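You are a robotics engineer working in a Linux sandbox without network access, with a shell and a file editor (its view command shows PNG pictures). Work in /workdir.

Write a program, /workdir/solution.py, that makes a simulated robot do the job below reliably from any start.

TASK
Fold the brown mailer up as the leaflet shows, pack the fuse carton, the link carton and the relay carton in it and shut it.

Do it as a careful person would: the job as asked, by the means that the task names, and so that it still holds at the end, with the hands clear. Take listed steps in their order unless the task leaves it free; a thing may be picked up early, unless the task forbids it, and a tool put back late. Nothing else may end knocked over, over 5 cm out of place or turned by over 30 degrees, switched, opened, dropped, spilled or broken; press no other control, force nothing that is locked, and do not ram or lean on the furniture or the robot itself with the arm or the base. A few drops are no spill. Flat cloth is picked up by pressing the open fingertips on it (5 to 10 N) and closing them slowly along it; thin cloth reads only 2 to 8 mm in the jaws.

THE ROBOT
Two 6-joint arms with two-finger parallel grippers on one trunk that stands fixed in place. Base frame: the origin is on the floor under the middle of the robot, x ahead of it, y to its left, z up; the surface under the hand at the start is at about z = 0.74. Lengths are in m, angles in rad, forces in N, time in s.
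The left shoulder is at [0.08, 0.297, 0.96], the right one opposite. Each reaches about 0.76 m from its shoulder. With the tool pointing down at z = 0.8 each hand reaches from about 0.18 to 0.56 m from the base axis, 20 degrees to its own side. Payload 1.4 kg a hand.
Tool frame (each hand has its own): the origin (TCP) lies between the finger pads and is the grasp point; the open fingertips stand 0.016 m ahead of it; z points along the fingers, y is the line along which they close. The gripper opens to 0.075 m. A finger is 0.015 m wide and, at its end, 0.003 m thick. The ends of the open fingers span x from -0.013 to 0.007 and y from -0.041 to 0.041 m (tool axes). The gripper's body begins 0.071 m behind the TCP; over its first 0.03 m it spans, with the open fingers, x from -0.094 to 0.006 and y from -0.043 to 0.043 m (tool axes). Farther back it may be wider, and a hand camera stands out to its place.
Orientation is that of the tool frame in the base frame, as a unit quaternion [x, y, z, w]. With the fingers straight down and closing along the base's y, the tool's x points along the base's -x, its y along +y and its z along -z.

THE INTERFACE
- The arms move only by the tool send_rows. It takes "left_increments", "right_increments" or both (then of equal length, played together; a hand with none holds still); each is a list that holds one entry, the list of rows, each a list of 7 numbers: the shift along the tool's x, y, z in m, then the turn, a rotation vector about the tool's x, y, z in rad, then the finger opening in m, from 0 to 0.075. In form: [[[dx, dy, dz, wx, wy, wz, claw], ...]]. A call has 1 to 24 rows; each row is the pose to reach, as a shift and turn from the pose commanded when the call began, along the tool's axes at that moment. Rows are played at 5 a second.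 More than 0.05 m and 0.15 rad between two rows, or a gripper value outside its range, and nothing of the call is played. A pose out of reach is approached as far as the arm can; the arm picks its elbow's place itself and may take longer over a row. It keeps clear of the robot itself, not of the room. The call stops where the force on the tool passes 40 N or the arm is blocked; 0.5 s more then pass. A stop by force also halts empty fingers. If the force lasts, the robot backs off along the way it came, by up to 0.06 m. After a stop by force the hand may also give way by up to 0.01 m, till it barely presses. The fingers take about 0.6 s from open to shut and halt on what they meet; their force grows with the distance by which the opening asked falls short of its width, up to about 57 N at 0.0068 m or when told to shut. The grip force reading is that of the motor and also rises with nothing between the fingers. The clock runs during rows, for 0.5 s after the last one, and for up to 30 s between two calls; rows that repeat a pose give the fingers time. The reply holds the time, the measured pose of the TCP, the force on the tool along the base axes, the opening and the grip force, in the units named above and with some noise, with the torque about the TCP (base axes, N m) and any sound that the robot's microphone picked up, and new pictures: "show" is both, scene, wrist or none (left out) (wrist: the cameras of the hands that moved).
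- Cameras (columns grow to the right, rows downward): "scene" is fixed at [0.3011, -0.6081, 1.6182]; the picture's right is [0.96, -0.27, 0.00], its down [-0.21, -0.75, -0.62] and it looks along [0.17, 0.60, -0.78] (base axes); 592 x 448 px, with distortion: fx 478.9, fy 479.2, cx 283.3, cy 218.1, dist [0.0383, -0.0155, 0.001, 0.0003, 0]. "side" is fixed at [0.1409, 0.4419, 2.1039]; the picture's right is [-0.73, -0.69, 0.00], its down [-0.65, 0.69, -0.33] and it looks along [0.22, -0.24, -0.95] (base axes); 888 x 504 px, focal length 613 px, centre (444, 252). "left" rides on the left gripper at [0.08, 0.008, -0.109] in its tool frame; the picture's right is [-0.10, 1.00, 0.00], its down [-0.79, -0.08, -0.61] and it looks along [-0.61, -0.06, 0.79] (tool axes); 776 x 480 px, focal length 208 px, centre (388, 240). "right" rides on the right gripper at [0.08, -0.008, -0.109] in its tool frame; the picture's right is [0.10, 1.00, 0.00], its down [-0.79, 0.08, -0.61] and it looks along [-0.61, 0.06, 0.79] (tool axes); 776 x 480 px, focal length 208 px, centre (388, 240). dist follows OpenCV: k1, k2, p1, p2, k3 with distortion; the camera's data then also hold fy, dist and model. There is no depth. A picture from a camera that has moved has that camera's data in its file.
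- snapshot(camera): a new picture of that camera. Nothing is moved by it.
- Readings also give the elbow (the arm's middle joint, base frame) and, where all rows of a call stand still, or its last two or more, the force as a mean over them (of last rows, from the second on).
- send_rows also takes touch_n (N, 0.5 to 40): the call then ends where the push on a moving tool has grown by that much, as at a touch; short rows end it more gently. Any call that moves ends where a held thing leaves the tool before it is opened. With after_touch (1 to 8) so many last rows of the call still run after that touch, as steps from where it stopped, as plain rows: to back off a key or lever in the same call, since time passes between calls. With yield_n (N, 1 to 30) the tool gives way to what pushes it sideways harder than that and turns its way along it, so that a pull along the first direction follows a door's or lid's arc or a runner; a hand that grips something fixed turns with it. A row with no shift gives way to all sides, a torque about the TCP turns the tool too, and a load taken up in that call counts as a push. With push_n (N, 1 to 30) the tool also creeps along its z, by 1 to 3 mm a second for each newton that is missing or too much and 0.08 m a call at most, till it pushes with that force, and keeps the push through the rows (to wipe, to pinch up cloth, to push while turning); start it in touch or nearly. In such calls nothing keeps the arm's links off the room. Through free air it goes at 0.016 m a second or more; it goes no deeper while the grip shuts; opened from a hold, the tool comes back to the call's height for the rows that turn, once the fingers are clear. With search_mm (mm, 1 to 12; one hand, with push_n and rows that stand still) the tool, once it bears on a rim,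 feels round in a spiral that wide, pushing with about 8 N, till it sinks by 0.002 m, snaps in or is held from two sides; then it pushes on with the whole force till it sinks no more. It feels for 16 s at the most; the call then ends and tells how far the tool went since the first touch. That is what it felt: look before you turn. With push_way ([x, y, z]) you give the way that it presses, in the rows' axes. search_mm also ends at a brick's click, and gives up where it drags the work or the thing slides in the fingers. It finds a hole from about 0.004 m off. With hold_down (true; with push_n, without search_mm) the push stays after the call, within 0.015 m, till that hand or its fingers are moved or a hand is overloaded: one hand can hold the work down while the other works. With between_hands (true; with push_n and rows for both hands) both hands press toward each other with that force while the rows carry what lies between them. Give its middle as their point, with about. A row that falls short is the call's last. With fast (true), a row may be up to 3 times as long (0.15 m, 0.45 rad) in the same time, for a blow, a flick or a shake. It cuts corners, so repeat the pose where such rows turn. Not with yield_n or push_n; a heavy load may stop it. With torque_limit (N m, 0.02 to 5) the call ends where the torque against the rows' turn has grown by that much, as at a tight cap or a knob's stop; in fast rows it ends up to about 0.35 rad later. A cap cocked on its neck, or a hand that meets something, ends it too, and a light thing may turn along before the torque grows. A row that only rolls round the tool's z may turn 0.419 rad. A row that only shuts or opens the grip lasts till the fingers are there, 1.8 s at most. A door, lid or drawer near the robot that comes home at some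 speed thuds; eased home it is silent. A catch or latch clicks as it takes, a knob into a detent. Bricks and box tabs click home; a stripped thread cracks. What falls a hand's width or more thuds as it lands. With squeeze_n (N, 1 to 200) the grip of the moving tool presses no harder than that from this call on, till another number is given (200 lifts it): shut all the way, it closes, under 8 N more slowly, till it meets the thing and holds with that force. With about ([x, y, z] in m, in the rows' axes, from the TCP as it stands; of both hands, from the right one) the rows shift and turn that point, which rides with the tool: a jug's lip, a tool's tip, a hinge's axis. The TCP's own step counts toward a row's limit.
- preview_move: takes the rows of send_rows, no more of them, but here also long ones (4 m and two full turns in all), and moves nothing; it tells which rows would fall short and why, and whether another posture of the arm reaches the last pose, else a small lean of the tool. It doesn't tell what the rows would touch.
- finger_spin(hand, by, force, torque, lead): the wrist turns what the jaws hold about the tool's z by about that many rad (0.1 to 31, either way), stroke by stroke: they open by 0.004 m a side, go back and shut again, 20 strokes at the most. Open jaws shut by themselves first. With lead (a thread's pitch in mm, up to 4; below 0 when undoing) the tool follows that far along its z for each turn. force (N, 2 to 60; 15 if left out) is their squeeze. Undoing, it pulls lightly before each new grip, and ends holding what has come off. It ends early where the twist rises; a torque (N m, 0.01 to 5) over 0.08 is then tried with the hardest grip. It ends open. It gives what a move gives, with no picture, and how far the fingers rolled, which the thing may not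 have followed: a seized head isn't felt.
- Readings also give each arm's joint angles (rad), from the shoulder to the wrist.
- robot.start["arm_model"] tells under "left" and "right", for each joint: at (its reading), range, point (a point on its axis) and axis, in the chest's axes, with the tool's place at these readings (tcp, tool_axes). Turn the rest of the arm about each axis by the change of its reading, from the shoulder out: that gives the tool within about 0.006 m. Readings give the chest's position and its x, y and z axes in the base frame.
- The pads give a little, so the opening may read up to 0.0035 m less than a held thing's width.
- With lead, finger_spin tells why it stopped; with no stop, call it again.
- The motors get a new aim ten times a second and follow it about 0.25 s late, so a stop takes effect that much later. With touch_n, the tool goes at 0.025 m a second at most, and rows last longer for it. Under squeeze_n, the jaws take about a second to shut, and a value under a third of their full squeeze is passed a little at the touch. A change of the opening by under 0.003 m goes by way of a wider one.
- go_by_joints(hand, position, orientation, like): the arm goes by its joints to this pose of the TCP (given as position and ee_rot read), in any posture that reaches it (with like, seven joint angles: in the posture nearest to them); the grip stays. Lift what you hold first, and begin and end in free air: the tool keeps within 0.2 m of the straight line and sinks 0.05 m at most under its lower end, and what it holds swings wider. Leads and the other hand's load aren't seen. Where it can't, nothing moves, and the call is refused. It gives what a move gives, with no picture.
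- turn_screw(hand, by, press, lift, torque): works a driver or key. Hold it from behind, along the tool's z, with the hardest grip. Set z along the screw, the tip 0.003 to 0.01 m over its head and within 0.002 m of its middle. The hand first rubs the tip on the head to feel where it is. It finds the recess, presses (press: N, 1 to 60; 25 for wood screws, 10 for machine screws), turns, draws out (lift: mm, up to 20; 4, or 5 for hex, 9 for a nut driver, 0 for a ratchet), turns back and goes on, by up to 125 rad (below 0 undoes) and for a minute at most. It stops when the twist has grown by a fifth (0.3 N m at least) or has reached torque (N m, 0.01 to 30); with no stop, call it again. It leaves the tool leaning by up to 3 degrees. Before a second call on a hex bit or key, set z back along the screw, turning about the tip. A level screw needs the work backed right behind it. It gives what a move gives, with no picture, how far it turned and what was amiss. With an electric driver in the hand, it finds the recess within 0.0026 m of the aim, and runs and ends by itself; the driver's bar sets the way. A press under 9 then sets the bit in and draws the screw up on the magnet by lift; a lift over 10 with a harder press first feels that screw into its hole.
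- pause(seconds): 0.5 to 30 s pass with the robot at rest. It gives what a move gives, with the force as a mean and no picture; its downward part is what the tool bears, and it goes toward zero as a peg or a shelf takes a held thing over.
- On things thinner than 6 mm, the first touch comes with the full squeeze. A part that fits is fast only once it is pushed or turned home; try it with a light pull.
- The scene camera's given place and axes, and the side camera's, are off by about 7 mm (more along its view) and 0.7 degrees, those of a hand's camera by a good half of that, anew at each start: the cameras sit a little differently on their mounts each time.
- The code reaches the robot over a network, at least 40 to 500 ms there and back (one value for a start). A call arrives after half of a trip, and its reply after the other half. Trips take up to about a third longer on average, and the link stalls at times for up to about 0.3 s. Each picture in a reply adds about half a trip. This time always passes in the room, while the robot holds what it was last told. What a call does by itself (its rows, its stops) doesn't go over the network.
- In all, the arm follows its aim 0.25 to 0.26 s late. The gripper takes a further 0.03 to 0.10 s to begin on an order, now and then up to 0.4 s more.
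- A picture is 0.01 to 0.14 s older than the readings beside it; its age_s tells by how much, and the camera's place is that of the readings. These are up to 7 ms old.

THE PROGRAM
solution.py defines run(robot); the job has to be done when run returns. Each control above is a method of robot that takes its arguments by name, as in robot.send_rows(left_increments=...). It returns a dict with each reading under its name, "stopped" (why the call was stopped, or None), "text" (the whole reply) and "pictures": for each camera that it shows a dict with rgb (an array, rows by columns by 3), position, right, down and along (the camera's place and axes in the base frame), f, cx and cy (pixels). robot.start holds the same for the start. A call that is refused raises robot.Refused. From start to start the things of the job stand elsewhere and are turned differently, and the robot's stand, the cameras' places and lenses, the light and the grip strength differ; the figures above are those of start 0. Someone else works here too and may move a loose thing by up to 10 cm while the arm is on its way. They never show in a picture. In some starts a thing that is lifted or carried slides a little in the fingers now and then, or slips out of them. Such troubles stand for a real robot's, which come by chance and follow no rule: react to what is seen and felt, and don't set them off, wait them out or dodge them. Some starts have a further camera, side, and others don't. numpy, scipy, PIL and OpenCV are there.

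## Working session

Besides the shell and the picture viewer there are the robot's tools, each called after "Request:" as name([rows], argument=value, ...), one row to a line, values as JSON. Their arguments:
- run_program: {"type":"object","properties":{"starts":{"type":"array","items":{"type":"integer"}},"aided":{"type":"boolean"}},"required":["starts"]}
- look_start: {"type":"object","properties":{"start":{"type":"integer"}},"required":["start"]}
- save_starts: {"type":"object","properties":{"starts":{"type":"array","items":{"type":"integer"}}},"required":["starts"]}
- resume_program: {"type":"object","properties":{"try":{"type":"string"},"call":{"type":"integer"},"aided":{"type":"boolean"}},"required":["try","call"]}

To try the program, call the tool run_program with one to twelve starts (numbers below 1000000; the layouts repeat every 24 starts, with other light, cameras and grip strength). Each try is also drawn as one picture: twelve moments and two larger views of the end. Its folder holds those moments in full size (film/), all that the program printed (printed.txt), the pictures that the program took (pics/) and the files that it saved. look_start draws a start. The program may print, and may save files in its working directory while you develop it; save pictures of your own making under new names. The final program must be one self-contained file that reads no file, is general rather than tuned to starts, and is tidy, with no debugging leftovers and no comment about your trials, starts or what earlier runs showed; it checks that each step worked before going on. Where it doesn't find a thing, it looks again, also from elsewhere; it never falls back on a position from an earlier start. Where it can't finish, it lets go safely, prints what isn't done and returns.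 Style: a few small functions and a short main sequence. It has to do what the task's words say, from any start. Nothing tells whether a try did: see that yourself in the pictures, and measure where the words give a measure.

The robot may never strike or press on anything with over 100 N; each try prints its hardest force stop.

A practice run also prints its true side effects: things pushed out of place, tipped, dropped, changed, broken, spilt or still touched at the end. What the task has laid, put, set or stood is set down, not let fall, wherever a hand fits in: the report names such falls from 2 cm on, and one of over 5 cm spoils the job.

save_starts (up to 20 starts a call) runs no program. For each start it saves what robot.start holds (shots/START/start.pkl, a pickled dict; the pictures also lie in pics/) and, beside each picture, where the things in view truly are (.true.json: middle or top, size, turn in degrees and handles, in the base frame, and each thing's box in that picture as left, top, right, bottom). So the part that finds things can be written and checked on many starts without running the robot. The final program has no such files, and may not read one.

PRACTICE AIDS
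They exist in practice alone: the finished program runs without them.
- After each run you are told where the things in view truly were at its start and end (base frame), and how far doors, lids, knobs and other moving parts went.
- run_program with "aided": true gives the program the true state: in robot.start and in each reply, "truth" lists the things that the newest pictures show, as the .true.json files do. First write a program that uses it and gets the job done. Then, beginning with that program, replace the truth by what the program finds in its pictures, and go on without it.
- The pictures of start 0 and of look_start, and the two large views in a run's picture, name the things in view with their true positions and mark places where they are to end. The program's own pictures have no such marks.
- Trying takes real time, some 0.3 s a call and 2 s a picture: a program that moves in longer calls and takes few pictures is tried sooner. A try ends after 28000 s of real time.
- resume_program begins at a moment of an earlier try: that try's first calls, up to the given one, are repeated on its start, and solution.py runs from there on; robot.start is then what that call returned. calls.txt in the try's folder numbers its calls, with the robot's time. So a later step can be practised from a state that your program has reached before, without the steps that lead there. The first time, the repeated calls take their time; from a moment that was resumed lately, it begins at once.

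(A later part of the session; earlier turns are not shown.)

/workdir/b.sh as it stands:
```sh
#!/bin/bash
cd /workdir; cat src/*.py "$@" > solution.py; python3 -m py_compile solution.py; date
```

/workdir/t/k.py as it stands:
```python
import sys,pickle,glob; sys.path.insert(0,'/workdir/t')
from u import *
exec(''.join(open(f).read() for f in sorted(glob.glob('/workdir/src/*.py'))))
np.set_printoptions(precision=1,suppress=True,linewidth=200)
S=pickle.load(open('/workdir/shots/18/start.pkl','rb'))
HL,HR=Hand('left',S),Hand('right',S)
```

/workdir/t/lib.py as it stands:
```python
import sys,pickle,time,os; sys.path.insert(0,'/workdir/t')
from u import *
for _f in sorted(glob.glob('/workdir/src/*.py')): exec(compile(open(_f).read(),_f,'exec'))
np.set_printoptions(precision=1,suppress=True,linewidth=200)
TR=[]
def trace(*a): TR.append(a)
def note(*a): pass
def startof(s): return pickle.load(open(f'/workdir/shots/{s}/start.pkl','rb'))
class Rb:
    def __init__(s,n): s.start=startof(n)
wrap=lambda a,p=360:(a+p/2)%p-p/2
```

```bash
cd /workdir && grep -A1 "drag" /tmp/fakea/log.txt | cut -c1-200
```

```text
73 110s drag 12 aimed [440.  18.] 86 l e[0 0 0] F[0 0 0] g-4.0 (465, -22, 84, 0) 
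       Rf/innerL:12N Lf/back_earR:15N Rf/rimL:15N Lf/table:19N Rf/outerL:1 Rf/table:3 Lf/relay:25N
79 124s drag 8 aimed [427. -41.] 25 l e[0 0 0] F[0 0 0] g-4.0 (444, -37, 45, 0) 
       Rf/outerL:25N Rf/front_earL:16N Lf/back_earR:14N Lf/outerR:13N Lf/table:3 Rf/table:3 Rf/rimL:8
85 137s drag 12 aimed [399. -37.] -5 l e[0 0 0] F[0 0 0] g-4.0 (400, -41, 30, 0) 
       Rf/front:32N Lf/wingR:14N Lf/table:13N Rf/table:3 Rf/floor:6
91 150s drag 12 aimed [403. -37.] -3 l e[0 0 0] F[0 0 0] g-4.0 (387, -41, 25, 0) 
       Rf/front:16N Lf/wingR:14N Lf/table:13N Rf/table:3
97 162s drag 12 aimed [405. -37.] -3 l e[0 0 0] F[0 0 0] g-4.0 (386, -42, 22, 0) 
       Rf/front:14N Lf/wingR:19N Lf/table:13N Rf/table:3
103 173s drag 12 aimed [405. -37.] -2 l e[0 0 0] F[0 0 0] g-4.0 (386, -42, 20, 0) 
       Rf/front:14N Lf/wingR:20N Lf/table:20N Rf/table:3
109 184s drag 12 aimed [405. -37.] -2 l e[0 0 0] F[0 0 0] g-4.0 (387, -42, 18, 0) 
       Rf/front:14N Lf/wingR:15N Lf/table:17N Rf/table:3
115 194s drag 12 aimed [405. -37.] -2 l e[0 0 0] F[0 0 0] g-4.0 (388, -41, 16, 0) 
       Rf/front:14N Lf/wingR:15N Lf/table:13N Rf/table:3
121 204s drag 12 aimed [404. -38.] -2 l e[0 0 0] F[0 0 0] g-4.0 (391, -39, 11, 0) 
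       Lf/wingR:14N Rf/front:14N Lf/table:1 Rf/table:3
--
135 225s drag 12 aimed [404. -38.] -1 l e[0 0 0] F[0 0 0] g-4.0 (394, -39, 8, 0) 
       Lf/wingR:16N Rf/front:14N Lf/table:3 Rf/table:3
140 234s drag 12 aimed [404. -38.] -1 l e[0 0 0] F[0 0 0] g-4.0 (396, -37, 6, 0) 
       Lf/tuck:16N Rf/front:14N Lf/table:3 Rf/table:3
```

```bash
cd /workdir && head -24 /tmp/fakea/log.txt | cut -c1-200; cat t/fv.py
```

```text
0 == survey  0s
37 48s surveyed r e[0 0 0] F[0 0 0] g60.0 (526, -142, 86, 0) 
       
37 == park  fuse carton 48s
44 56s picked fuse carton l e[0 0 0] F[0 0 -1] g34.2  
       Lf/fuse:33N
46 60s down l e[0 1 0] F[0 0 2] g34.2  
       Lf/fuse:25N
47 == park  link carton 63s
54 72s picked link carton r e[0 0 0] F[0 0 -1] g40.2  
       Rf/link:34N Lf/fuse:25N Rf/table:8
56 75s down r e[0 1 3] F[0 1 6] g40.2  
       Rf/link:25N Rf/innerL:8
57 == park  relay carton 78s
64 86s picked relay carton l e[0 0 0] F[0 0 0] g36.2  
       Lf/relay:33N Rf/link:25N Rf/innerL:5 Rf/table:8
66 91s down l e[-1 2 0] F[-1 1 3] g36.2  
       Lf/relay:25N
67 == line_up  1 93s
73 110s drag 12 aimed [440.  18.] 86 l e[0 0 0] F[0 0 0] g-4.0 (465, -22, 84, 0) 
       Rf/innerL:12N Lf/back_earR:15N Rf/rimL:15N Lf/table:19N Rf/outerL:1 Rf/table:3 Lf/relay:25N
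79 124s drag 8 aimed [427. -41.] 25 l e[0 0 0] F[0 0 0] g-4.0 (444, -37, 45, 0) 
       Rf/outerL:25N Rf/front_earL:16N Lf/back_earR:14N Lf/outerR:13N Lf/table:3 Rf/table:3 Rf/rimL:8
85 137s drag 12 aimed [399. -37.] -5 l e[0 0 0] F[0 0 0] g-4.0 (400, -41, 30, 0) 
# fv.py frames views : draw frames of the last fake run
exec(open('/workdir/t/k.py').read()); exec(open('/workdir/t/geo.py').read())
B,FR=pickle.load(open('/tmp/fake/frames.pkl','rb'))
def draw(P,az,el,W=480,H=400,sc=1.):
    Rm=turn(X,90+el)@turn(Z,-az); im=np.full((H,W,3),235,np.uint8); zb=np.full((H,W),1e9); yy,xx=np.mgrid[:H,:W]
    for n,v in P.items():
        v=(carry(inv(B),v)-[0,30,85])@Rm.T*sc+[W/2,H/2,0]; Hh=ConvexHull(v)
        col=np.array((150,160,90) if n=='table' else (200,120,100) if n[0]=='L' else (110,110,200) if n[0]=='R' else (110,165,215))
        if n=='beam': continue
        for sx,e in zip(Hh.simplices,Hh.equations):
            if e[2]>-1e-3: continue
            mk=np.zeros((H,W),np.uint8); cv2.fillConvexPoly(mk,(v[sx,:2]*16).astype(np.int32),1,8,4); i=np.nonzero(mk)
            z=np.clip(-(e[0]*i[1]+e[1]*i[0]+e[3])/e[2],v[sx,2].min(),v[sx,2].max()); ok=z<zb[i]; i=(i[0][ok],i[1][ok]); zb[i]=z[ok]; im[i]=col*(.62+.38*e[:3]@[-.5,-.7,-.5])
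    im[cv2.Laplacian(zb.clip(0,1e4),cv2.CV_64F)>5]=30
    return im
ims=[]
views=[tuple(map(float,v.split(':'))) for v in (sys.argv[2] if len(sys.argv)>2 else '15:25').split(',')]
for k in map(int,sys.argv[1].split(',')):
    for v in views: im=draw(FR[k-1 if k>0 else k],*v); cv2.putText(im,str(k),(5,20),0,.7,(0,0,255),2); ims.append(im)
mont(ims,'/workdir/v/f.jpg',min(len(ims),4))
```

```bash
cd /workdir; cp -r src exp/src_062; ./b.sh exp/dev.py; df -h /workdir | tail -1; du -sh runs/061_start0 runs/050_start22
```

```text
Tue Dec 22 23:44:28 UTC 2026
/dev/vda        252G  4.1G   78G   5% /
44M	runs/061_start0
175M	runs/050_start22
```

Request:
run_program(starts=[0,1,2,3,4,5,6,7,8,9,10,11], aided=true)

```text
start 0: the program crashed; ended at 926 s after 514 calls; force stops 0; side effects: none; picture: runs/062_start0/film.png
truly, at the start (base frame, m): brown mailer middle [0.402, 0.108, 0.741], turned -116.0 degrees; fuse carton middle [0.311, 0.349, 0.754], turned 74.0 degrees; brown mailer inside top [0.406, 0.106, 0.743], turned -116.0 degrees; link carton middle [0.508, -0.333, 0.752], turned 77.0 degrees; relay carton middle [0.404, 0.368, 0.755], turned -100.0 degrees; brown mailer right front ear middle [0.267, 0.033, 0.741], turned to -0.0 degrees (shut 90.0, open 0.0); brown mailer right wall top middle [0.329, -0.045, 0.741], turned to 0.0 degrees (shut 90.0, open 0.0); brown mailer left front ear middle [0.377, 0.26, 0.741], turned to -0.0 degrees (shut 90.0, open 0.0); brown mailer right inner wall middle [0.314, -0.076, 0.741], turned to 0.0 degrees (shut 90.0, open 0.0); brown mailer right outer wall middle [0.344, -0.014, 0.741], turned to -0.0 degrees (shut 90.0, open 0.0); brown mailer front wall middle [0.321, 0.147, 0.741],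 turned to 0.0 degrees (shut 90.0, open 0.0); brown mailer left outer wall middle [0.461, 0.229, 0.741], turned to -0.0 degrees (shut 90.0, open 0.0); brown mailer right back ear middle [0.428, -0.045, 0.741], turned to 0.0 degrees (shut 90.0, open 0.0); brown mailer left wall top middle [0.476, 0.261, 0.741], turned to 0.0 degrees (shut 90.0, open 0.0); brown mailer left inner wall middle [0.491, 0.292, 0.741], turned to 0.0 degrees (shut 90.0, open 0.0); brown mailer back wall middle [0.484, 0.068, 0.741], turned to -0.0 degrees (shut 90.0, open 0.0)
truly, at the end (base frame, m): brown mailer middle [0.386, 0.032, 0.742], turned -105.0 degrees; fuse carton middle [0.529, 0.385, 0.754], turned 1.0 degrees; brown mailer inside top [0.39, 0.031, 0.743], turned -105.0 degrees; link carton middle [0.524, -0.386, 0.752], turned 0.0 degrees; relay carton middle [0.469, 0.459, 0.755], turned 180.0 degrees; brown mailer left inner wall middle [0.44, 0.229, 0.742], turned to -0.0 degrees (shut 90.0, open 0.0); brown mailer left front ear middle [0.377, 0.145, 0.775], turned to 73.9 degrees (shut 90.0, open 0.0); brown mailer left wall top middle [0.431, 0.196, 0.742], turned to 0.2 degrees (shut 90.0, open 0.0); brown mailer right wall top middle [0.348, -0.106, 0.794], turned to 31.4 degrees (shut 90.0, open 0.0); brown mailer right lid wing middle [0.446, -0.104, 0.857], turned to -1.3 degrees (shut 90.0, open 0.0); brown mailer left outer wall middle [0.422, 0.162, 0.742], turned to -0.0 degrees (shut 90.0, open 0.0); brown mailer right inner wall middle [0.356, -0.079, 0.809], turned to 75.7 degrees (shut 90.0, open 0.0); brown mailer left lid wing middle [0.507, 0.119, 0.858], turned to 0.1 degrees (shut 90.0, open 0.0); brown mailer right outer wall middle [0.354, -0.087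, 0.766], turned to 51.0 degrees (shut 90.0, open 0.0); brown mailer left back ear middle [0.454, 0.12, 0.778], turned to 83.3 degrees (shut 90.0, open 0.0); brown mailer right back ear middle [0.4, -0.077, 0.778], turned to 86.2 degrees (shut 90.0, open 0.0)
truly, parts that move: brown mailer right front ear turns from 90 (shut) to 0 (open) degrees: -0 at the start, -5.2 to 153.9 on the way, 88.4 at the end; brown mailer right wall top turns from 90 (shut) to 0 (open) degrees: 0 at the start, -0.1 to 64.7 on the way, 31.4 at the end; brown mailer left front ear turns from 90 (shut) to 0 (open) degrees: -0 at the start, -5.2 to 152.9 on the way, 73.9 at the end; brown mailer right inner wall turns from 90 (shut) to 0 (open) degrees: 0 at the start, -0.1 to 128.2 on the way, 75.7 at the end; brown mailer right outer wall turns from 90 (shut) to 0 (open) degrees: -0 at the start, -0.3 to 90.5 on the way, 51 at the end; brown mailer front wall turns from 90 (shut) to 0 (open) degrees: 0 at the start, 0 to 138.3 on the way, 81.6 at the end; brown mailer left outer wall turns from 90 (shut) to 0 (open) degrees: -0 at the start, -0.1 to 2.1 on the way, -0 at the end; brown mailer right back ear turns from 90 (shut) to 0 (open) degrees: 0 at the start, -2.9 to 146.4 on the way, 86.2 at the end
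roll_side: stopped in row 1 (right hand): the held thing left the tool; the commanded pose is now the measured one
roll_side: the tabs have not clicked home
roll_side: the tabs have not clicked home
roll_side: out of reach
Stopped, as roll_side keeps going wrong. Not done: folding the mailer up, packing the cartons, shutting the mailer.
Traceback (most recent call last):
  File "solution.py", line 1300, in run
    pickle.dump(REC,open('rec.pkl','wb')); pickle.dump(dict(D.S,start=D.start),open('states.pkl','wb'))
                                           ~~~~~~~~~~~^^^^^^^^^^^^^^^^^^^^^^^^^^^^^^^^^^^^^^^^^^^^^^^^^
_pickle.PicklingError: Can't pickle <class '<run_path>.Step'>: import of module '<run_path>' failed

start 1: the program crashed; ended at 1051 s after 580 calls; force stops 0; side effects: none; picture: runs/062_start1/film.png
truly, at the start (base frame, m): brown mailer middle [0.408, 0.05, 0.741], turned -85.0 degrees; fuse carton middle [0.682, 0.345, 0.754], turned 134.0 degrees; brown mailer inside top [0.412, 0.051, 0.743], turned -85.0 degrees; link carton middle [0.565, -0.184, 0.752], turned 76.0 degrees; relay carton middle [0.396, 0.428, 0.755], turned -178.0 degrees; brown mailer right front ear middle [0.33, -0.083, 0.741], turned to -0.0 degrees (shut 90.0, open 0.0); brown mailer left front ear middle [0.308, 0.168, 0.741], turned to -0.0 degrees (shut 90.0, open 0.0); brown mailer left inner wall middle [0.39, 0.254, 0.741], turned to 0.0 degrees (shut 90.0, open 0.0); brown mailer left wall top middle [0.393, 0.219, 0.741], turned to 0.0 degrees (shut 90.0, open 0.0); brown mailer left outer wall middle [0.396, 0.185, 0.741], turned to -0.0 degrees (shut 90.0, open 0.0); brown mailer front wall middle [0.318, 0.042, 0.741], turned to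 0.0 degrees (shut 90.0, open 0.0); brown mailer right outer wall middle [0.419, -0.084, 0.741], turned to -0.0 degrees (shut 90.0, open 0.0); brown mailer right wall top middle [0.422, -0.119, 0.741], turned to 0.0 degrees (shut 90.0, open 0.0); brown mailer right inner wall middle [0.425, -0.153, 0.741], turned to 0.0 degrees (shut 90.0, open 0.0); brown mailer left back ear middle [0.486, 0.184, 0.741], turned to 0.0 degrees (shut 90.0, open 0.0); brown mailer right back ear middle [0.507, -0.068, 0.741], turned to 0.0 degrees (shut 90.0, open 0.0)
truly, at the end (base frame, m): brown mailer middle [0.365, -0.003, 0.741], turned -91.0 degrees; fuse carton middle [0.525, 0.389, 0.754], turned -179.0 degrees; brown mailer inside top [0.369, -0.003, 0.743], turned -91.0 degrees; link carton middle [0.524, -0.384, 0.752], turned 0.0 degrees; relay carton middle [0.468, 0.463, 0.755], turned 179.0 degrees; brown mailer right inner wall middle [0.36, -0.207, 0.742], turned to -0.1 degrees (shut 90.0, open 0.0); brown mailer left wall top middle [0.368, 0.14, 0.794], turned to 41.9 degrees (shut 90.0, open 0.0); brown mailer right wall top middle [0.361, -0.173, 0.742], turned to 0.0 degrees (shut 90.0, open 0.0); brown mailer right lid wing middle [0.442, -0.12, 0.861], turned to 0.1 degrees (shut 90.0, open 0.0); brown mailer left inner wall middle [0.367, 0.111, 0.808], turned to 67.3 degrees (shut 90.0, open 0.0); brown mailer left lid wing middle [0.447, 0.11, 0.861], turned to -0.1 degrees (shut 90.0, open 0.0); brown mailer right outer wall middle [0.361, -0.138, 0.742], turned to 0.3 degrees (shut 90.0, open 0.0); brown mailer left outer wall middle [0.368, 0.12, 0.766], turned to 50.4 degrees (shut 90.0, open 0.0); brown mailer right front ear middle [0.326, -0.102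, 0.775], turned to 90.5 degrees (shut 90.0, open 0.0); brown mailer left front ear middle [0.331, 0.098, 0.775], turned to 88.5 degrees (shut 90.0, open 0.0); brown mailer right back ear middle [0.401, -0.106, 0.776], turned to 84.6 degrees (shut 90.0, open 0.0)
truly, parts that move: brown mailer right front ear turns from 90 (shut) to 0 (open) degrees: -0 at the start, -6.1 to 152.4 on the way, 90.5 at the end; brown mailer left front ear turns from 90 (shut) to 0 (open) degrees: -0 at the start, -6.1 to 153.7 on the way, 88.5 at the end; brown mailer left inner wall turns from 90 (shut) to 0 (open) degrees: 0 at the start, -0.1 to 114.8 on the way, 67.3 at the end; brown mailer left wall top turns from 90 (shut) to 0 (open) degrees: 0 at the start, -0.1 to 78 on the way, 41.9 at the end; brown mailer left outer wall turns from 90 (shut) to 0 (open) degrees: -0 at the start, -0.3 to 90.5 on the way, 50.4 at the end; brown mailer front wall turns from 90 (shut) to 0 (open) degrees: 0 at the start, 0 to 138.9 on the way, 83 at the end; brown mailer right outer wall turns from 90 (shut) to 0 (open) degrees: -0 at the start, -0 to 2.1 on the way, 0.3 at the end; brown mailer right wall top turns from 90 (shut) to 0 (open) degrees: 0 at the start, 0 to 0.2 on the way, 0 at the end
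roll_side: the tabs have not clicked home
roll_side: the tabs have not clicked home
roll_side: the tabs have not clicked home
roll_side: the tabs have not clicked home
Stopped, as roll_side keeps going wrong. Not done: folding the mailer up, packing the cartons, shutting the mailer.
Traceback (most recent call last):
  File "solution.py", line 1300, in run
    pickle.dump(REC,open('rec.pkl','wb')); pickle.dump(dict(D.S,start=D.start),open('states.pkl','wb'))
                                           ~~~~~~~~~~~^^^^^^^^^^^^^^^^^^^^^^^^^^^^^^^^^^^^^^^^^^^^^^^^^
_pickle.PicklingError: Can't pickle <class '<run_path>.Step'>: import of module '<run_path>' failed

start 2: the program crashed; ended at 982 s after 490 calls; force stops 3, the hardest at 48 N; side effects: none; picture: runs/062_start2/film.png
truly, at the start (base frame, m): brown mailer middle [0.465, -0.159, 0.741], turned 36.0 degrees; fuse carton middle [0.461, 0.355, 0.754], turned 167.0 degrees; brown mailer inside top [0.463, -0.156, 0.743], turned 36.0 degrees; link carton middle [0.507, -0.381, 0.752], turned 100.0 degrees; relay carton middle [0.352, 0.233, 0.755], turned 105.0 degrees; brown mailer left outer wall middle [0.356, -0.239, 0.741], turned to -0.0 degrees (shut 90.0, open 0.0); brown mailer left back ear middle [0.311, -0.161, 0.741], turned to 0.0 degrees (shut 90.0, open 0.0); brown mailer left wall top middle [0.328, -0.259, 0.741], turned to -0.0 degrees (shut 90.0, open 0.0); brown mailer tuck flap middle [0.309, 0.055, 0.741], turned to -0.0 degrees (shut 90.0, open 0.0); brown mailer left inner wall middle [0.3, -0.279, 0.741], turned to 0.0 degrees (shut 90.0, open 0.0); brown mailer left front ear middle [0.415, -0.305, 0.741], turned to -0.0 degrees (shut 90.0, open 0.0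); brown mailer back wall middle [0.412, -0.086, 0.741], turned to -0.0 degrees (shut 90.0, open 0.0); brown mailer left lid wing middle [0.266, -0.081, 0.741], turned to 0.0 degrees (shut 90.0, open 0.0); brown mailer lid middle [0.36, -0.014, 0.741], turned to -0.0 degrees (shut 90.0, open 0.0); brown mailer right lid wing middle [0.452, 0.054, 0.741], turned to 0.0 degrees (shut 90.0, open 0.0); brown mailer front wall middle [0.518, -0.232, 0.741], turned to 0.0 degrees (shut 90.0, open 0.0)
truly, at the end (base frame, m): brown mailer middle [0.334, 0.053, 0.741], turned -94.0 degrees; fuse carton middle [0.527, 0.39, 0.754], turned -180.0 degrees; brown mailer inside top [0.338, 0.053, 0.743], turned -94.0 degrees; link carton middle [0.528, -0.382, 0.752], turned 180.0 degrees; relay carton middle [0.467, 0.467, 0.755], turned -180.0 degrees; brown mailer left wall top middle [0.344, 0.196, 0.794], turned to 40.1 degrees (shut 90.0, open 0.0); brown mailer left inner wall middle [0.342, 0.166, 0.806], turned to 72.4 degrees (shut 90.0, open 0.0); brown mailer left lid wing middle [0.422, 0.163, 0.861], turned to -0.6 degrees (shut 90.0, open 0.0); brown mailer left outer wall middle [0.342, 0.176, 0.766], turned to 51.5 degrees (shut 90.0, open 0.0); brown mailer left front ear middle [0.304, 0.157, 0.775], turned to 87.9 degrees (shut 90.0, open 0.0); brown mailer left back ear middle [0.38, 0.152, 0.776], turned to 86.4 degrees (shut 90.0, open 0.0); brown mailer right inner wall middle [0.321, -0.15, 0.742], turned to 0.1 degrees (shut 90.0, open 0.0); brown mailer right wall top middle [0.323, -0.116, 0.742], turned to 0.1 degrees (shut 90.0, open 0.0); brown mailer right lid wing middle [0.406, -0.067, 0.861], turned to 0.2 degrees (shut 90.0, open 0.0); brown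 mailer tuck flap middle [0.426, 0.047, 0.945], turned to 3.5 degrees (shut 90.0, open 0.0); brown mailer right outer wall middle [0.325, -0.081, 0.742], turned to 0.5 degrees (shut 90.0, open 0.0)
truly, parts that move: brown mailer left outer wall turns from 90 (shut) to 0 (open) degrees: -0 at the start, -0.1 to 90.4 on the way, 51.5 at the end; brown mailer left back ear turns from 90 (shut) to 0 (open) degrees: 0 at the start, -3.1 to 144.6 on the way, 86.4 at the end; brown mailer left wall top turns from 90 (shut) to 0 (open) degrees: -0 at the start, -0.1 to 75.7 on the way, 40.1 at the end; brown mailer tuck flap turns from 90 (shut) to 0 (open) degrees: -0 at the start, -31.3 to 55.5 on the way, 3.5 at the end; brown mailer left inner wall turns from 90 (shut) to 0 (open) degrees: 0 at the start, -0.1 to 124 on the way, 72.4 at the end; brown mailer left front ear turns from 90 (shut) to 0 (open) degrees: -0 at the start, -4.6 to 153 on the way, 87.9 at the end; brown mailer back wall turns from 90 (shut) to 0 (open) degrees: -0 at the start, -0.1 to 136.6 on the way, 79.4 at the end; brown mailer left lid wing turns from 90 (shut) to 0 (open) degrees: 0 at the start, -0.7 to 0.1 on the way, -0.6 at the end
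roll_side: the tabs have not clicked home
roll_side: stopped in row 6 (left hand): the force on the tool passed its limit at 45 N (the readings are from after the stop); the commanded pose is now the measured one
roll_side: stopped in row 5 (left hand): the force on the tool passed its limit at 48 N (the readings are from after the stop); the commanded pose is now the measured one
roll_side: stopped in row 5 (left hand): the force on the tool passed its limit at 47 N (the readings are from after the stop); the commanded pose is now the measured one
Stopped, as roll_side keeps going wrong. Not done: folding the mailer up, packing the cartons, shutting the mailer.
Traceback (most recent call last):
  File "solution.py", line 1300, in run
    pickle.dump(REC,open('rec.pkl','wb')); pickle.dump(dict(D.S,start=D.start),open('states.pkl','wb'))
                                           ~~~~~~~~~~~^^^^^^^^^^^^^^^^^^^^^^^^^^^^^^^^^^^^^^^^^^^^^^^^^
_pickle.PicklingError: Can't pickle <class '<run_path>.Step'>: import of module '<run_path>' failed

start 3: the program crashed; ended at 1119 s after 544 calls; force stops 1, the hardest at 54 N; side effects: none; picture: runs/062_start3/film.png
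truly, at the start (base frame, m): brown mailer middle [0.526, -0.142, 0.741], turned 86.0 degrees; fuse carton middle [0.387, 0.174, 0.754], turned 133.0 degrees; brown mailer inside top [0.522, -0.141, 0.743], turned 86.0 degrees; link carton middle [0.449, -0.539, 0.752], turned -143.0 degrees; relay carton middle [0.591, 0.246, 0.755], turned 27.0 degrees; brown mailer left lid wing middle [0.339, -0.246, 0.741], turned to 0.0 degrees (shut 90.0, open 0.0); brown mailer lid middle [0.347, -0.13, 0.741], turned to -0.0 degrees (shut 90.0, open 0.0); brown mailer right lid wing middle [0.353, -0.015, 0.741], turned to 0.0 degrees (shut 90.0, open 0.0); brown mailer left back ear middle [0.429, -0.262, 0.741], turned to 0.0 degrees (shut 90.0, open 0.0); brown mailer tuck flap middle [0.261, -0.125, 0.741], turned to -0.0 degrees (shut 90.0, open 0.0); brown mailer back wall middle [0.435, -0.136, 0.741], turned to -0.0 degrees (shut 90.0, open 0.0); brown mailer right back ear middle [0.444, -0.01, 0.741], turned to 0.0 degrees (shut 90.0, open 0.0); brown mailer left outer wall middle [0.517, -0.276, 0.741], turned to -0.0 degrees (shut 90.0, open 0.0); brown mailer left wall top middle [0.515, -0.311, 0.741], turned to 0.0 degrees (shut 90.0, open 0.0); brown mailer right inner wall middle [0.538, 0.062, 0.741], turned to 0.0 degrees (shut 90.0, open 0.0); brown mailer right wall top middle [0.536, 0.028, 0.741], turned to 0.0 degrees (shut 90.0, open 0.0)
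truly, at the end (base frame, m): brown mailer middle [0.319, 0.047, 0.741], turned -91.0 degrees; fuse carton middle [0.527, 0.387, 0.754], turned 180.0 degrees; brown mailer inside top [0.323, 0.047, 0.743], turned -91.0 degrees; link carton middle [0.5, -0.339, 0.752], turned -129.0 degrees; relay carton middle [0.44, 0.385, 0.755], turned -3.0 degrees; brown mailer left wall top middle [0.32, 0.19, 0.794], turned to 28.5 degrees (shut 90.0, open 0.0); brown mailer left lid wing middle [0.401, 0.161, 0.861], turned to -1.0 degrees (shut 90.0, open 0.0); brown mailer left inner wall middle [0.32, 0.162, 0.811], turned to 74.7 degrees (shut 90.0, open 0.0); brown mailer left outer wall middle [0.32, 0.17, 0.766], turned to 51.5 degrees (shut 90.0, open 0.0); brown mailer left front ear middle [0.283, 0.148, 0.775], turned to 88.2 degrees (shut 90.0, open 0.0); brown mailer left back ear middle [0.359, 0.148, 0.776], turned to 86.7 degrees (shut 90.0, open 0.0); brown mailer right inner wall middle [0.316, -0.157, 0.743], turned to 0.1 degrees (shut 90.0, open 0.0); brown mailer right lid wing middle [0.397, -0.07, 0.861], turned to 0.1 degrees (shut 90.0, open 0.0); brown mailer right wall top middle [0.317, -0.123, 0.742], turned to 0.1 degrees (shut 90.0, open 0.0); brown mailer tuck flap middle [0.411, 0.046, 0.944], turned to 3.4 degrees (shut 90.0, open 0.0); brown mailer lid middle [0.399, 0.046, 0.86], turned to 1.3 degrees (shut 90.0, open 0.0)
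truly, parts that move: brown mailer left lid wing turns from 90 (shut) to 0 (open) degrees: 0 at the start, -1.1 to 0 on the way, -1 at the end; brown mailer lid turns from 90 (shut) to 0 (open) degrees: -0 at the start, -1 to 8.8 on the way, 1.3 at the end; brown mailer right lid wing turns from 90 (shut) to 0 (open) degrees: 0 at the start, -0.1 to 0.1 on the way, 0.1 at the end; brown mailer left back ear turns from 90 (shut) to 0 (open) degrees: 0 at the start, -2.9 to 145.1 on the way, 86.7 at the end; brown mailer tuck flap turns from 90 (shut) to 0 (open) degrees: -0 at the start, -30.8 to 54.9 on the way, 3.4 at the end; brown mailer back wall turns from 90 (shut) to 0 (open) degrees: -0 at the start, -0.2 to 136.5 on the way, 79.3 at the end; brown mailer right back ear turns from 90 (shut) to 0 (open) degrees: 0 at the start, -1.3 to 142.1 on the way, 84.1 at the end; brown mailer left outer wall turns from 90 (shut) to 0 (open) degrees: -0 at the start, -1.6 to 90.5 on the way, 51.5 at the end
roll_side: the tabs have not clicked home
roll_side: the tabs have not clicked home
roll_side: the tabs have not clicked home
roll_side: stopped in row 5 (left hand): the force on the tool passed its limit at 54 N (the readings are from after the stop); the commanded pose is now the measured one
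Stopped, as roll_side keeps going wrong. Not done: folding the mailer up, packing the cartons, shutting the mailer.
Traceback (most recent call last):
  File "solution.py", line 1300, in run
    pickle.dump(REC,open('rec.pkl','wb')); pickle.dump(dict(D.S,start=D.start),open('states.pkl','wb'))
                                           ~~~~~~~~~~~^^^^^^^^^^^^^^^^^^^^^^^^^^^^^^^^^^^^^^^^^^^^^^^^^
_pickle.PicklingError: Can't pickle <class '<run_path>.Step'>: import of module '<run_path>' failed

start 4: the program crashed; ended at 1037 s after 568 calls; force stops 2, the hardest at 40 N; side effects: none; picture: runs/062_start4/film.png
truly, at the start (base frame, m): brown mailer middle [0.526, -0.055, 0.741], turned 145.0 degrees; fuse carton middle [0.503, 0.199, 0.754], turned -69.0 degrees; brown mailer inside top [0.524, -0.058, 0.743], turned 145.0 degrees; link carton middle [0.604, -0.403, 0.752], turned 178.0 degrees; relay carton middle [0.351, 0.305, 0.755], turned -78.0 degrees; brown mailer right lid wing middle [0.328, -0.135, 0.741], turned to 0.0 degrees (shut 90.0, open 0.0); brown mailer right inner wall middle [0.36, 0.064, 0.741], turned to 0.0 degrees (shut 90.0, open 0.0); brown mailer right wall top middle [0.388, 0.044, 0.741], turned to 0.0 degrees (shut 90.0, open 0.0); brown mailer right back ear middle [0.372, -0.054, 0.741], turned to 0.0 degrees (shut 90.0, open 0.0); brown mailer right front ear middle [0.475, 0.091, 0.741], turned to -0.0 degrees (shut 90.0, open 0.0); brown mailer right outer wall middle [0.416, 0.024, 0.741], turned to -0.0 degrees (shut 90.0, open 0.0); brown mailer lid middle [0.422, -0.201, 0.741], turned to -0.0 degrees (shut 90.0, open 0.0); brown mailer tuck flap middle [0.373, -0.27, 0.741], turned to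 -0.0 degrees (shut 90.0, open 0.0); brown mailer back wall middle [0.474, -0.128, 0.741], turned to -0.0 degrees (shut 90.0, open 0.0); brown mailer left lid wing middle [0.516, -0.268, 0.741], turned to 0.0 degrees (shut 90.0, open 0.0); brown mailer front wall middle [0.579, 0.019, 0.741], turned to 0.0 degrees (shut 90.0, open 0.0)
truly, at the end (base frame, m): brown mailer middle [0.393, 0.079, 0.742], turned 179.0 degrees; fuse carton middle [0.53, 0.384, 0.754], turned 0.0 degrees; brown mailer inside top [0.393, 0.075, 0.743], turned 179.0 degrees; link carton middle [0.528, -0.388, 0.752], turned 179.0 degrees; relay carton middle [0.468, 0.458, 0.755], turned 0.0 degrees; brown mailer right front ear middle [0.269, 0.171, 0.745], turned to 0.2 degrees (shut 90.0, open 0.0); brown mailer tuck flap middle [0.386, -0.186, 0.742], turned to 0.0 degrees (shut 90.0, open 0.0); brown mailer front wall middle [0.395, 0.169, 0.745], turned to 6.6 degrees (shut 90.0, open 0.0); brown mailer right lid wing middle [0.273, -0.099, 0.742], turned to 0.1 degrees (shut 90.0, open 0.0); brown mailer lid middle [0.388, -0.101, 0.742], turned to 0.0 degrees (shut 90.0, open 0.0); brown mailer right outer wall middle [0.258, 0.082, 0.742], turned to 0.0 degrees (shut 90.0, open 0.0); brown mailer right wall top middle [0.223, 0.083, 0.742], turned to -0.1 degrees (shut 90.0, open 0.0); brown mailer left front ear middle [0.521, 0.165, 0.745], turned to 0.2 degrees (shut 90.0, open 0.0); brown mailer right inner wall middle [0.189, 0.084, 0.741], turned to -0.0 degrees (shut 90.0, open 0.0); brown mailer left lid wing middle [0.504, -0.104, 0.742], turned to 0.1 degrees (shut 90.0, open 0.0); brown mailer right back ear middle [0.264, -0.007, 0.742], turned to 0.0 degrees (shut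 90.0, open 0.0)
truly, parts that move: brown mailer right lid wing turns from 90 (shut) to 0 (open) degrees: 0 at the start, 0 to 0.2 on the way, 0.1 at the end; brown mailer right inner wall turns from 90 (shut) to 0 (open) degrees: 0 at the start, 0 to 0 on the way, -0 at the end; brown mailer right wall top turns from 90 (shut) to 0 (open) degrees: 0 at the start, -0.1 to 0 on the way, -0.1 at the end; brown mailer right back ear turns from 90 (shut) to 0 (open) degrees: 0 at the start, 0 to 0.1 on the way, 0 at the end; brown mailer right front ear turns from 90 (shut) to 0 (open) degrees: -0 at the start, -0.1 to 0.2 on the way, 0.2 at the end; brown mailer right outer wall turns from 90 (shut) to 0 (open) degrees: -0 at the start, -0 to 0.1 on the way, 0 at the end; brown mailer lid turns from 90 (shut) to 0 (open) degrees: -0 at the start, -0 to 0.1 on the way, 0 at the end; brown mailer tuck flap turns from 90 (shut) to 0 (open) degrees: -0 at the start, -0 to 0.3 on the way, 0 at the end
line_up: the blank does not follow the fingers
line_up: the blank does not follow the fingers
raise_front: the edge stays on the table
raise_front: stopped in row 2 (left hand): the force on the tool passed its limit at 40 N (the readings are from after the stop); the commanded pose is now the measured one
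raise_front: the edge stays on the table
raise_front: stopped in row 2 (left hand): the force on the tool passed its limit at 40 N (the readings are from after the stop); the commanded pose is now the measured one
Stopped, as raise_front keeps going wrong. Not done: folding the mailer up, packing the cartons, shutting the mailer.
Traceback (most recent call last):
  File "solution.py", line 1300, in run
    pickle.dump(REC,open('rec.pkl','wb')); pickle.dump(dict(D.S,start=D.start),open('states.pkl','wb'))
                                           ~~~~~~~~~~~^^^^^^^^^^^^^^^^^^^^^^^^^^^^^^^^^^^^^^^^^^^^^^^^^
_pickle.PicklingError: Can't pickle <class '<run_path>.Step'>: import of module '<run_path>' failed

start 5: the program crashed; ended at 1191 s after 667 calls; force stops 1, the hardest at 49 N; side effects: none; picture: runs/062_start5/film.png
truly, at the start (base frame, m): brown mailer middle [0.525, 0.057, 0.741], turned 75.0 degrees; fuse carton middle [0.427, 0.364, 0.754], turned 167.0 degrees; brown mailer inside top [0.522, 0.058, 0.743], turned 75.0 degrees; link carton middle [0.402, -0.235, 0.752], turned -168.0 degrees; relay carton middle [0.574, 0.366, 0.755], turned -50.0 degrees; brown mailer left lid wing middle [0.322, -0.009, 0.741], turned to 0.0 degrees (shut 90.0, open 0.0); brown mailer right lid wing middle [0.381, 0.214, 0.741], turned to 0.0 degrees (shut 90.0, open 0.0); brown mailer left back ear middle [0.407, -0.043, 0.741], turned to 0.0 degrees (shut 90.0, open 0.0); brown mailer right back ear middle [0.471, 0.201, 0.741], turned to 0.0 degrees (shut 90.0, open 0.0); brown mailer tuck flap middle [0.269, 0.124, 0.741], turned to -0.0 degrees (shut 90.0, open 0.0); brown mailer lid middle [0.352, 0.102, 0.741], turned to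 -0.0 degrees (shut 90.0, open 0.0); brown mailer back wall middle [0.438, 0.08, 0.741], turned to -0.0 degrees (shut 90.0, open 0.0); brown mailer left wall top middle [0.482, -0.108, 0.741], turned to 0.0 degrees (shut 90.0, open 0.0); brown mailer left inner wall middle [0.473, -0.141, 0.741], turned to 0.0 degrees (shut 90.0, open 0.0); brown mailer left outer wall middle [0.491, -0.074, 0.741], turned to -0.0 degrees (shut 90.0, open 0.0); brown mailer right wall top middle [0.569, 0.221, 0.741], turned to 0.0 degrees (shut 90.0, open 0.0)
truly, at the end (base frame, m): brown mailer middle [0.321, 0.037, 0.741], turned -90.0 degrees; fuse carton middle [0.466, 0.469, 0.754], turned -179.0 degrees; brown mailer inside top [0.325, 0.037, 0.743], turned -90.0 degrees; link carton middle [0.533, -0.378, 0.752], turned 180.0 degrees; relay carton middle [0.529, 0.392, 0.755], turned 1.0 degrees; brown mailer left wall top middle [0.322, 0.18, 0.795], turned to 33.3 degrees (shut 90.0, open 0.0); brown mailer left lid wing middle [0.403, 0.152, 0.86], turned to -1.0 degrees (shut 90.0, open 0.0); brown mailer left inner wall middle [0.321, 0.151, 0.81], turned to 72.7 degrees (shut 90.0, open 0.0); brown mailer left outer wall middle [0.321, 0.16, 0.766], turned to 51.8 degrees (shut 90.0, open 0.0); brown mailer right inner wall middle [0.32, -0.167, 0.742], turned to 0.1 degrees (shut 90.0, open 0.0); brown mailer left front ear middle [0.285, 0.136, 0.775], turned to 91.8 degrees (shut 90.0, open 0.0); brown mailer left back ear middle [0.36, 0.138, 0.776], turned to 86.0 degrees (shut 90.0, open 0.0); brown mailer right lid wing middle [0.402, -0.079, 0.861], turned to 0.2 degrees (shut 90.0, open 0.0); brown mailer right wall top middle [0.32, -0.133, 0.742], turned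 to 0.1 degrees (shut 90.0, open 0.0); brown mailer right outer wall middle [0.32, -0.098, 0.742], turned to 0.0 degrees (shut 90.0, open 0.0); brown mailer right front ear middle [0.284, -0.062, 0.775], turned to 90.7 degrees (shut 90.0, open 0.0)
truly, parts that move: brown mailer left lid wing turns from 90 (shut) to 0 (open) degrees: 0 at the start, -1.1 to 0.2 on the way, -1 at the end; brown mailer right lid wing turns from 90 (shut) to 0 (open) degrees: 0 at the start, -0.4 to 0.4 on the way, 0.2 at the end; brown mailer left back ear turns from 90 (shut) to 0 (open) degrees: 0 at the start, -2.6 to 144.1 on the way, 86 at the end; brown mailer right back ear turns from 90 (shut) to 0 (open) degrees: 0 at the start, -2.6 to 144.4 on the way, 85.5 at the end; brown mailer tuck flap turns from 90 (shut) to 0 (open) degrees: -0 at the start, -30.6 to 55.1 on the way, 3.4 at the end; brown mailer lid turns from 90 (shut) to 0 (open) degrees: -0 at the start, -3.5 to 8.3 on the way, 0.6 at the end; brown mailer back wall turns from 90 (shut) to 0 (open) degrees: -0 at the start, -0.1 to 136.2 on the way, 79 at the end; brown mailer left wall top turns from 90 (shut) to 0 (open) degrees: 0 at the start, -0.2 to 75.3 on the way, 33.3 at the end
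park: the left hand cannot reach [551. 372. 811.]
line_up: the blank does not follow the fingers
roll_side: the tabs have not clicked home
roll_side: the tabs have not clicked home
roll_side: stopped in row 6 (left hand): the force on the tool passed its limit at 49 N (the readings are from after the stop); the commanded pose is now the measured one
roll_side: the tabs have not clicked home
Stopped, as roll_side keeps going wrong. Not done: folding the mailer up, packing the cartons, shutting the mailer.
Traceback (most recent call last):
  File "solution.py", line 1300, in run
    pickle.dump(REC,open('rec.pkl','wb')); pickle.dump(dict(D.S,start=D.start),open('states.pkl','wb'))
                                           ~~~~~~~~~~~^^^^^^^^^^^^^^^^^^^^^^^^^^^^^^^^^^^^^^^^^^^^^^^^^
_pickle.PicklingError: Can't pickle <class '<run_path>.Step'>: import of module '<run_path>' failed

start 6: the program crashed; ended at 259 s after 163 calls; force stops 0; side effects: none; picture: runs/062_start6/film.png
truly, at the start (base frame, m): brown mailer middle [0.479, 0.099, 0.741], turned -147.0 degrees; fuse carton middle [0.374, 0.313, 0.754], turned -170.0 degrees; brown mailer inside top [0.481, 0.095, 0.743], turned -147.0 degrees; link carton middle [0.296, -0.139, 0.752], turned 170.0 degrees; relay carton middle [0.62, 0.388, 0.755], turned -73.0 degrees; brown mailer right inner wall middle [0.309, -0.014, 0.741], turned to 0.0 degrees (shut 90.0, open 0.0); brown mailer right wall top middle [0.337, 0.005, 0.741], turned to 0.0 degrees (shut 90.0, open 0.0); brown mailer right outer wall middle [0.366, 0.024, 0.741], turned to -0.0 degrees (shut 90.0, open 0.0); brown mailer right front ear middle [0.324, 0.104, 0.741], turned to -0.0 degrees (shut 90.0,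 open 0.0); brown mailer right back ear middle [0.423, -0.045, 0.741], turned to 0.0 degrees (shut 90.0, open 0.0); brown mailer right lid wing middle [0.482, -0.115, 0.741], turned to 0.0 degrees (shut 90.0, open 0.0); brown mailer front wall middle [0.429, 0.174, 0.741], turned to 0.0 degrees (shut 90.0, open 0.0); brown mailer back wall middle [0.529, 0.023, 0.741], turned to -0.0 degrees (shut 90.0, open 0.0); brown mailer left front ear middle [0.535, 0.243, 0.741], turned to -0.0 degrees (shut 90.0, open 0.0); brown mailer lid middle [0.578, -0.051, 0.741], turned to -0.0 degrees (shut 90.0, open 0.0); brown mailer left outer wall middle [0.591, 0.173, 0.741], turned to -0.0 degrees (shut 90.0, open 0.0)
truly, at the end (base frame, m): brown mailer middle [0.479, 0.099, 0.741], turned -147.0 degrees; fuse carton middle [0.522, 0.379, 0.754], turned -180.0 degrees; brown mailer inside top [0.481, 0.095, 0.743], turned -147.0 degrees; link carton middle [0.52, -0.389, 0.752], turned 179.0 degrees; relay carton middle [0.701, 0.305, 0.755], turned -73.0 degrees; brown mailer front wall middle [0.429, 0.174, 0.741], turned to 0.0 degrees (shut 90.0, open 0.0); brown mailer right front ear middle [0.324, 0.104, 0.741], turned to -0.0 degrees (shut 90.0, open 0.0); brown mailer left front ear middle [0.535, 0.243, 0.741], turned to -0.0 degrees (shut 90.0, open 0.0); brown mailer right lid wing middle [0.482, -0.115, 0.741], turned to 0.0 degrees (shut 90.0, open 0.0); brown mailer right outer wall middle [0.366, 0.024, 0.741], turned to -0.0 degrees (shut 90.0, open 0.0); brown mailer left outer wall middle [0.591, 0.173, 0.741], turned to -0.0 degrees (shut 90.0, open 0.0); brown mailer right back ear middle [0.423, -0.045, 0.741], turned to 0.0 degrees (shut 90.0,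 open 0.0); brown mailer right inner wall middle [0.309, -0.014, 0.741], turned to 0.0 degrees (shut 90.0, open 0.0); brown mailer right wall top middle [0.337, 0.005, 0.741], turned to 0.0 degrees (shut 90.0, open 0.0); brown mailer left wall top middle [0.62, 0.193, 0.741], turned to 0.0 degrees (shut 90.0, open 0.0); brown mailer left inner wall middle [0.649, 0.211, 0.741], turned to 0.0 degrees (shut 90.0, open 0.0)
truly, parts that move: brown mailer right inner wall turns from 90 (shut) to 0 (open) degrees: 0 at the start, 0 to 0 on the way, 0 at the end; brown mailer right wall top turns from 90 (shut) to 0 (open) degrees: 0 at the start, 0 to 0 on the way, 0 at the end; brown mailer right outer wall turns from 90 (shut) to 0 (open) degrees: -0 at the start, -0 to -0 on the way, -0 at the end; brown mailer right front ear turns from 90 (shut) to 0 (open) degrees: -0 at the start, -0 to -0 on the way, -0 at the end; brown mailer right back ear turns from 90 (shut) to 0 (open) degrees: 0 at the start, 0 to 0 on the way, 0 at the end; brown mailer right lid wing turns from 90 (shut) to 0 (open) degrees: 0 at the start, 0 to 0 on the way, 0 at the end; brown mailer front wall turns from 90 (shut) to 0 (open) degrees: 0 at the start, 0 to 0 on the way, 0 at the end; brown mailer back wall turns from 90 (shut) to 0 (open) degrees: -0 at the start, -0 to -0 on the way, -0 at the end
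park: the relay carton is not in the fingers
park: the relay carton is no longer there
park: the relay carton is no longer there
park: the relay carton is not in the fingers
Stopped, as park keeps going wrong. Not done: folding the mailer up, packing the cartons, shutting the mailer.
Traceback (most recent call last):
  File "solution.py", line 1300, in run
    pickle.dump(REC,open('rec.pkl','wb')); pickle.dump(dict(D.S,start=D.start),open('states.pkl','wb'))
                                           ~~~~~~~~~~~^^^^^^^^^^^^^^^^^^^^^^^^^^^^^^^^^^^^^^^^^^^^^^^^^
_pickle.PicklingError: Can't pickle <class '<run_path>.Step'>: import of module '<run_path>' failed

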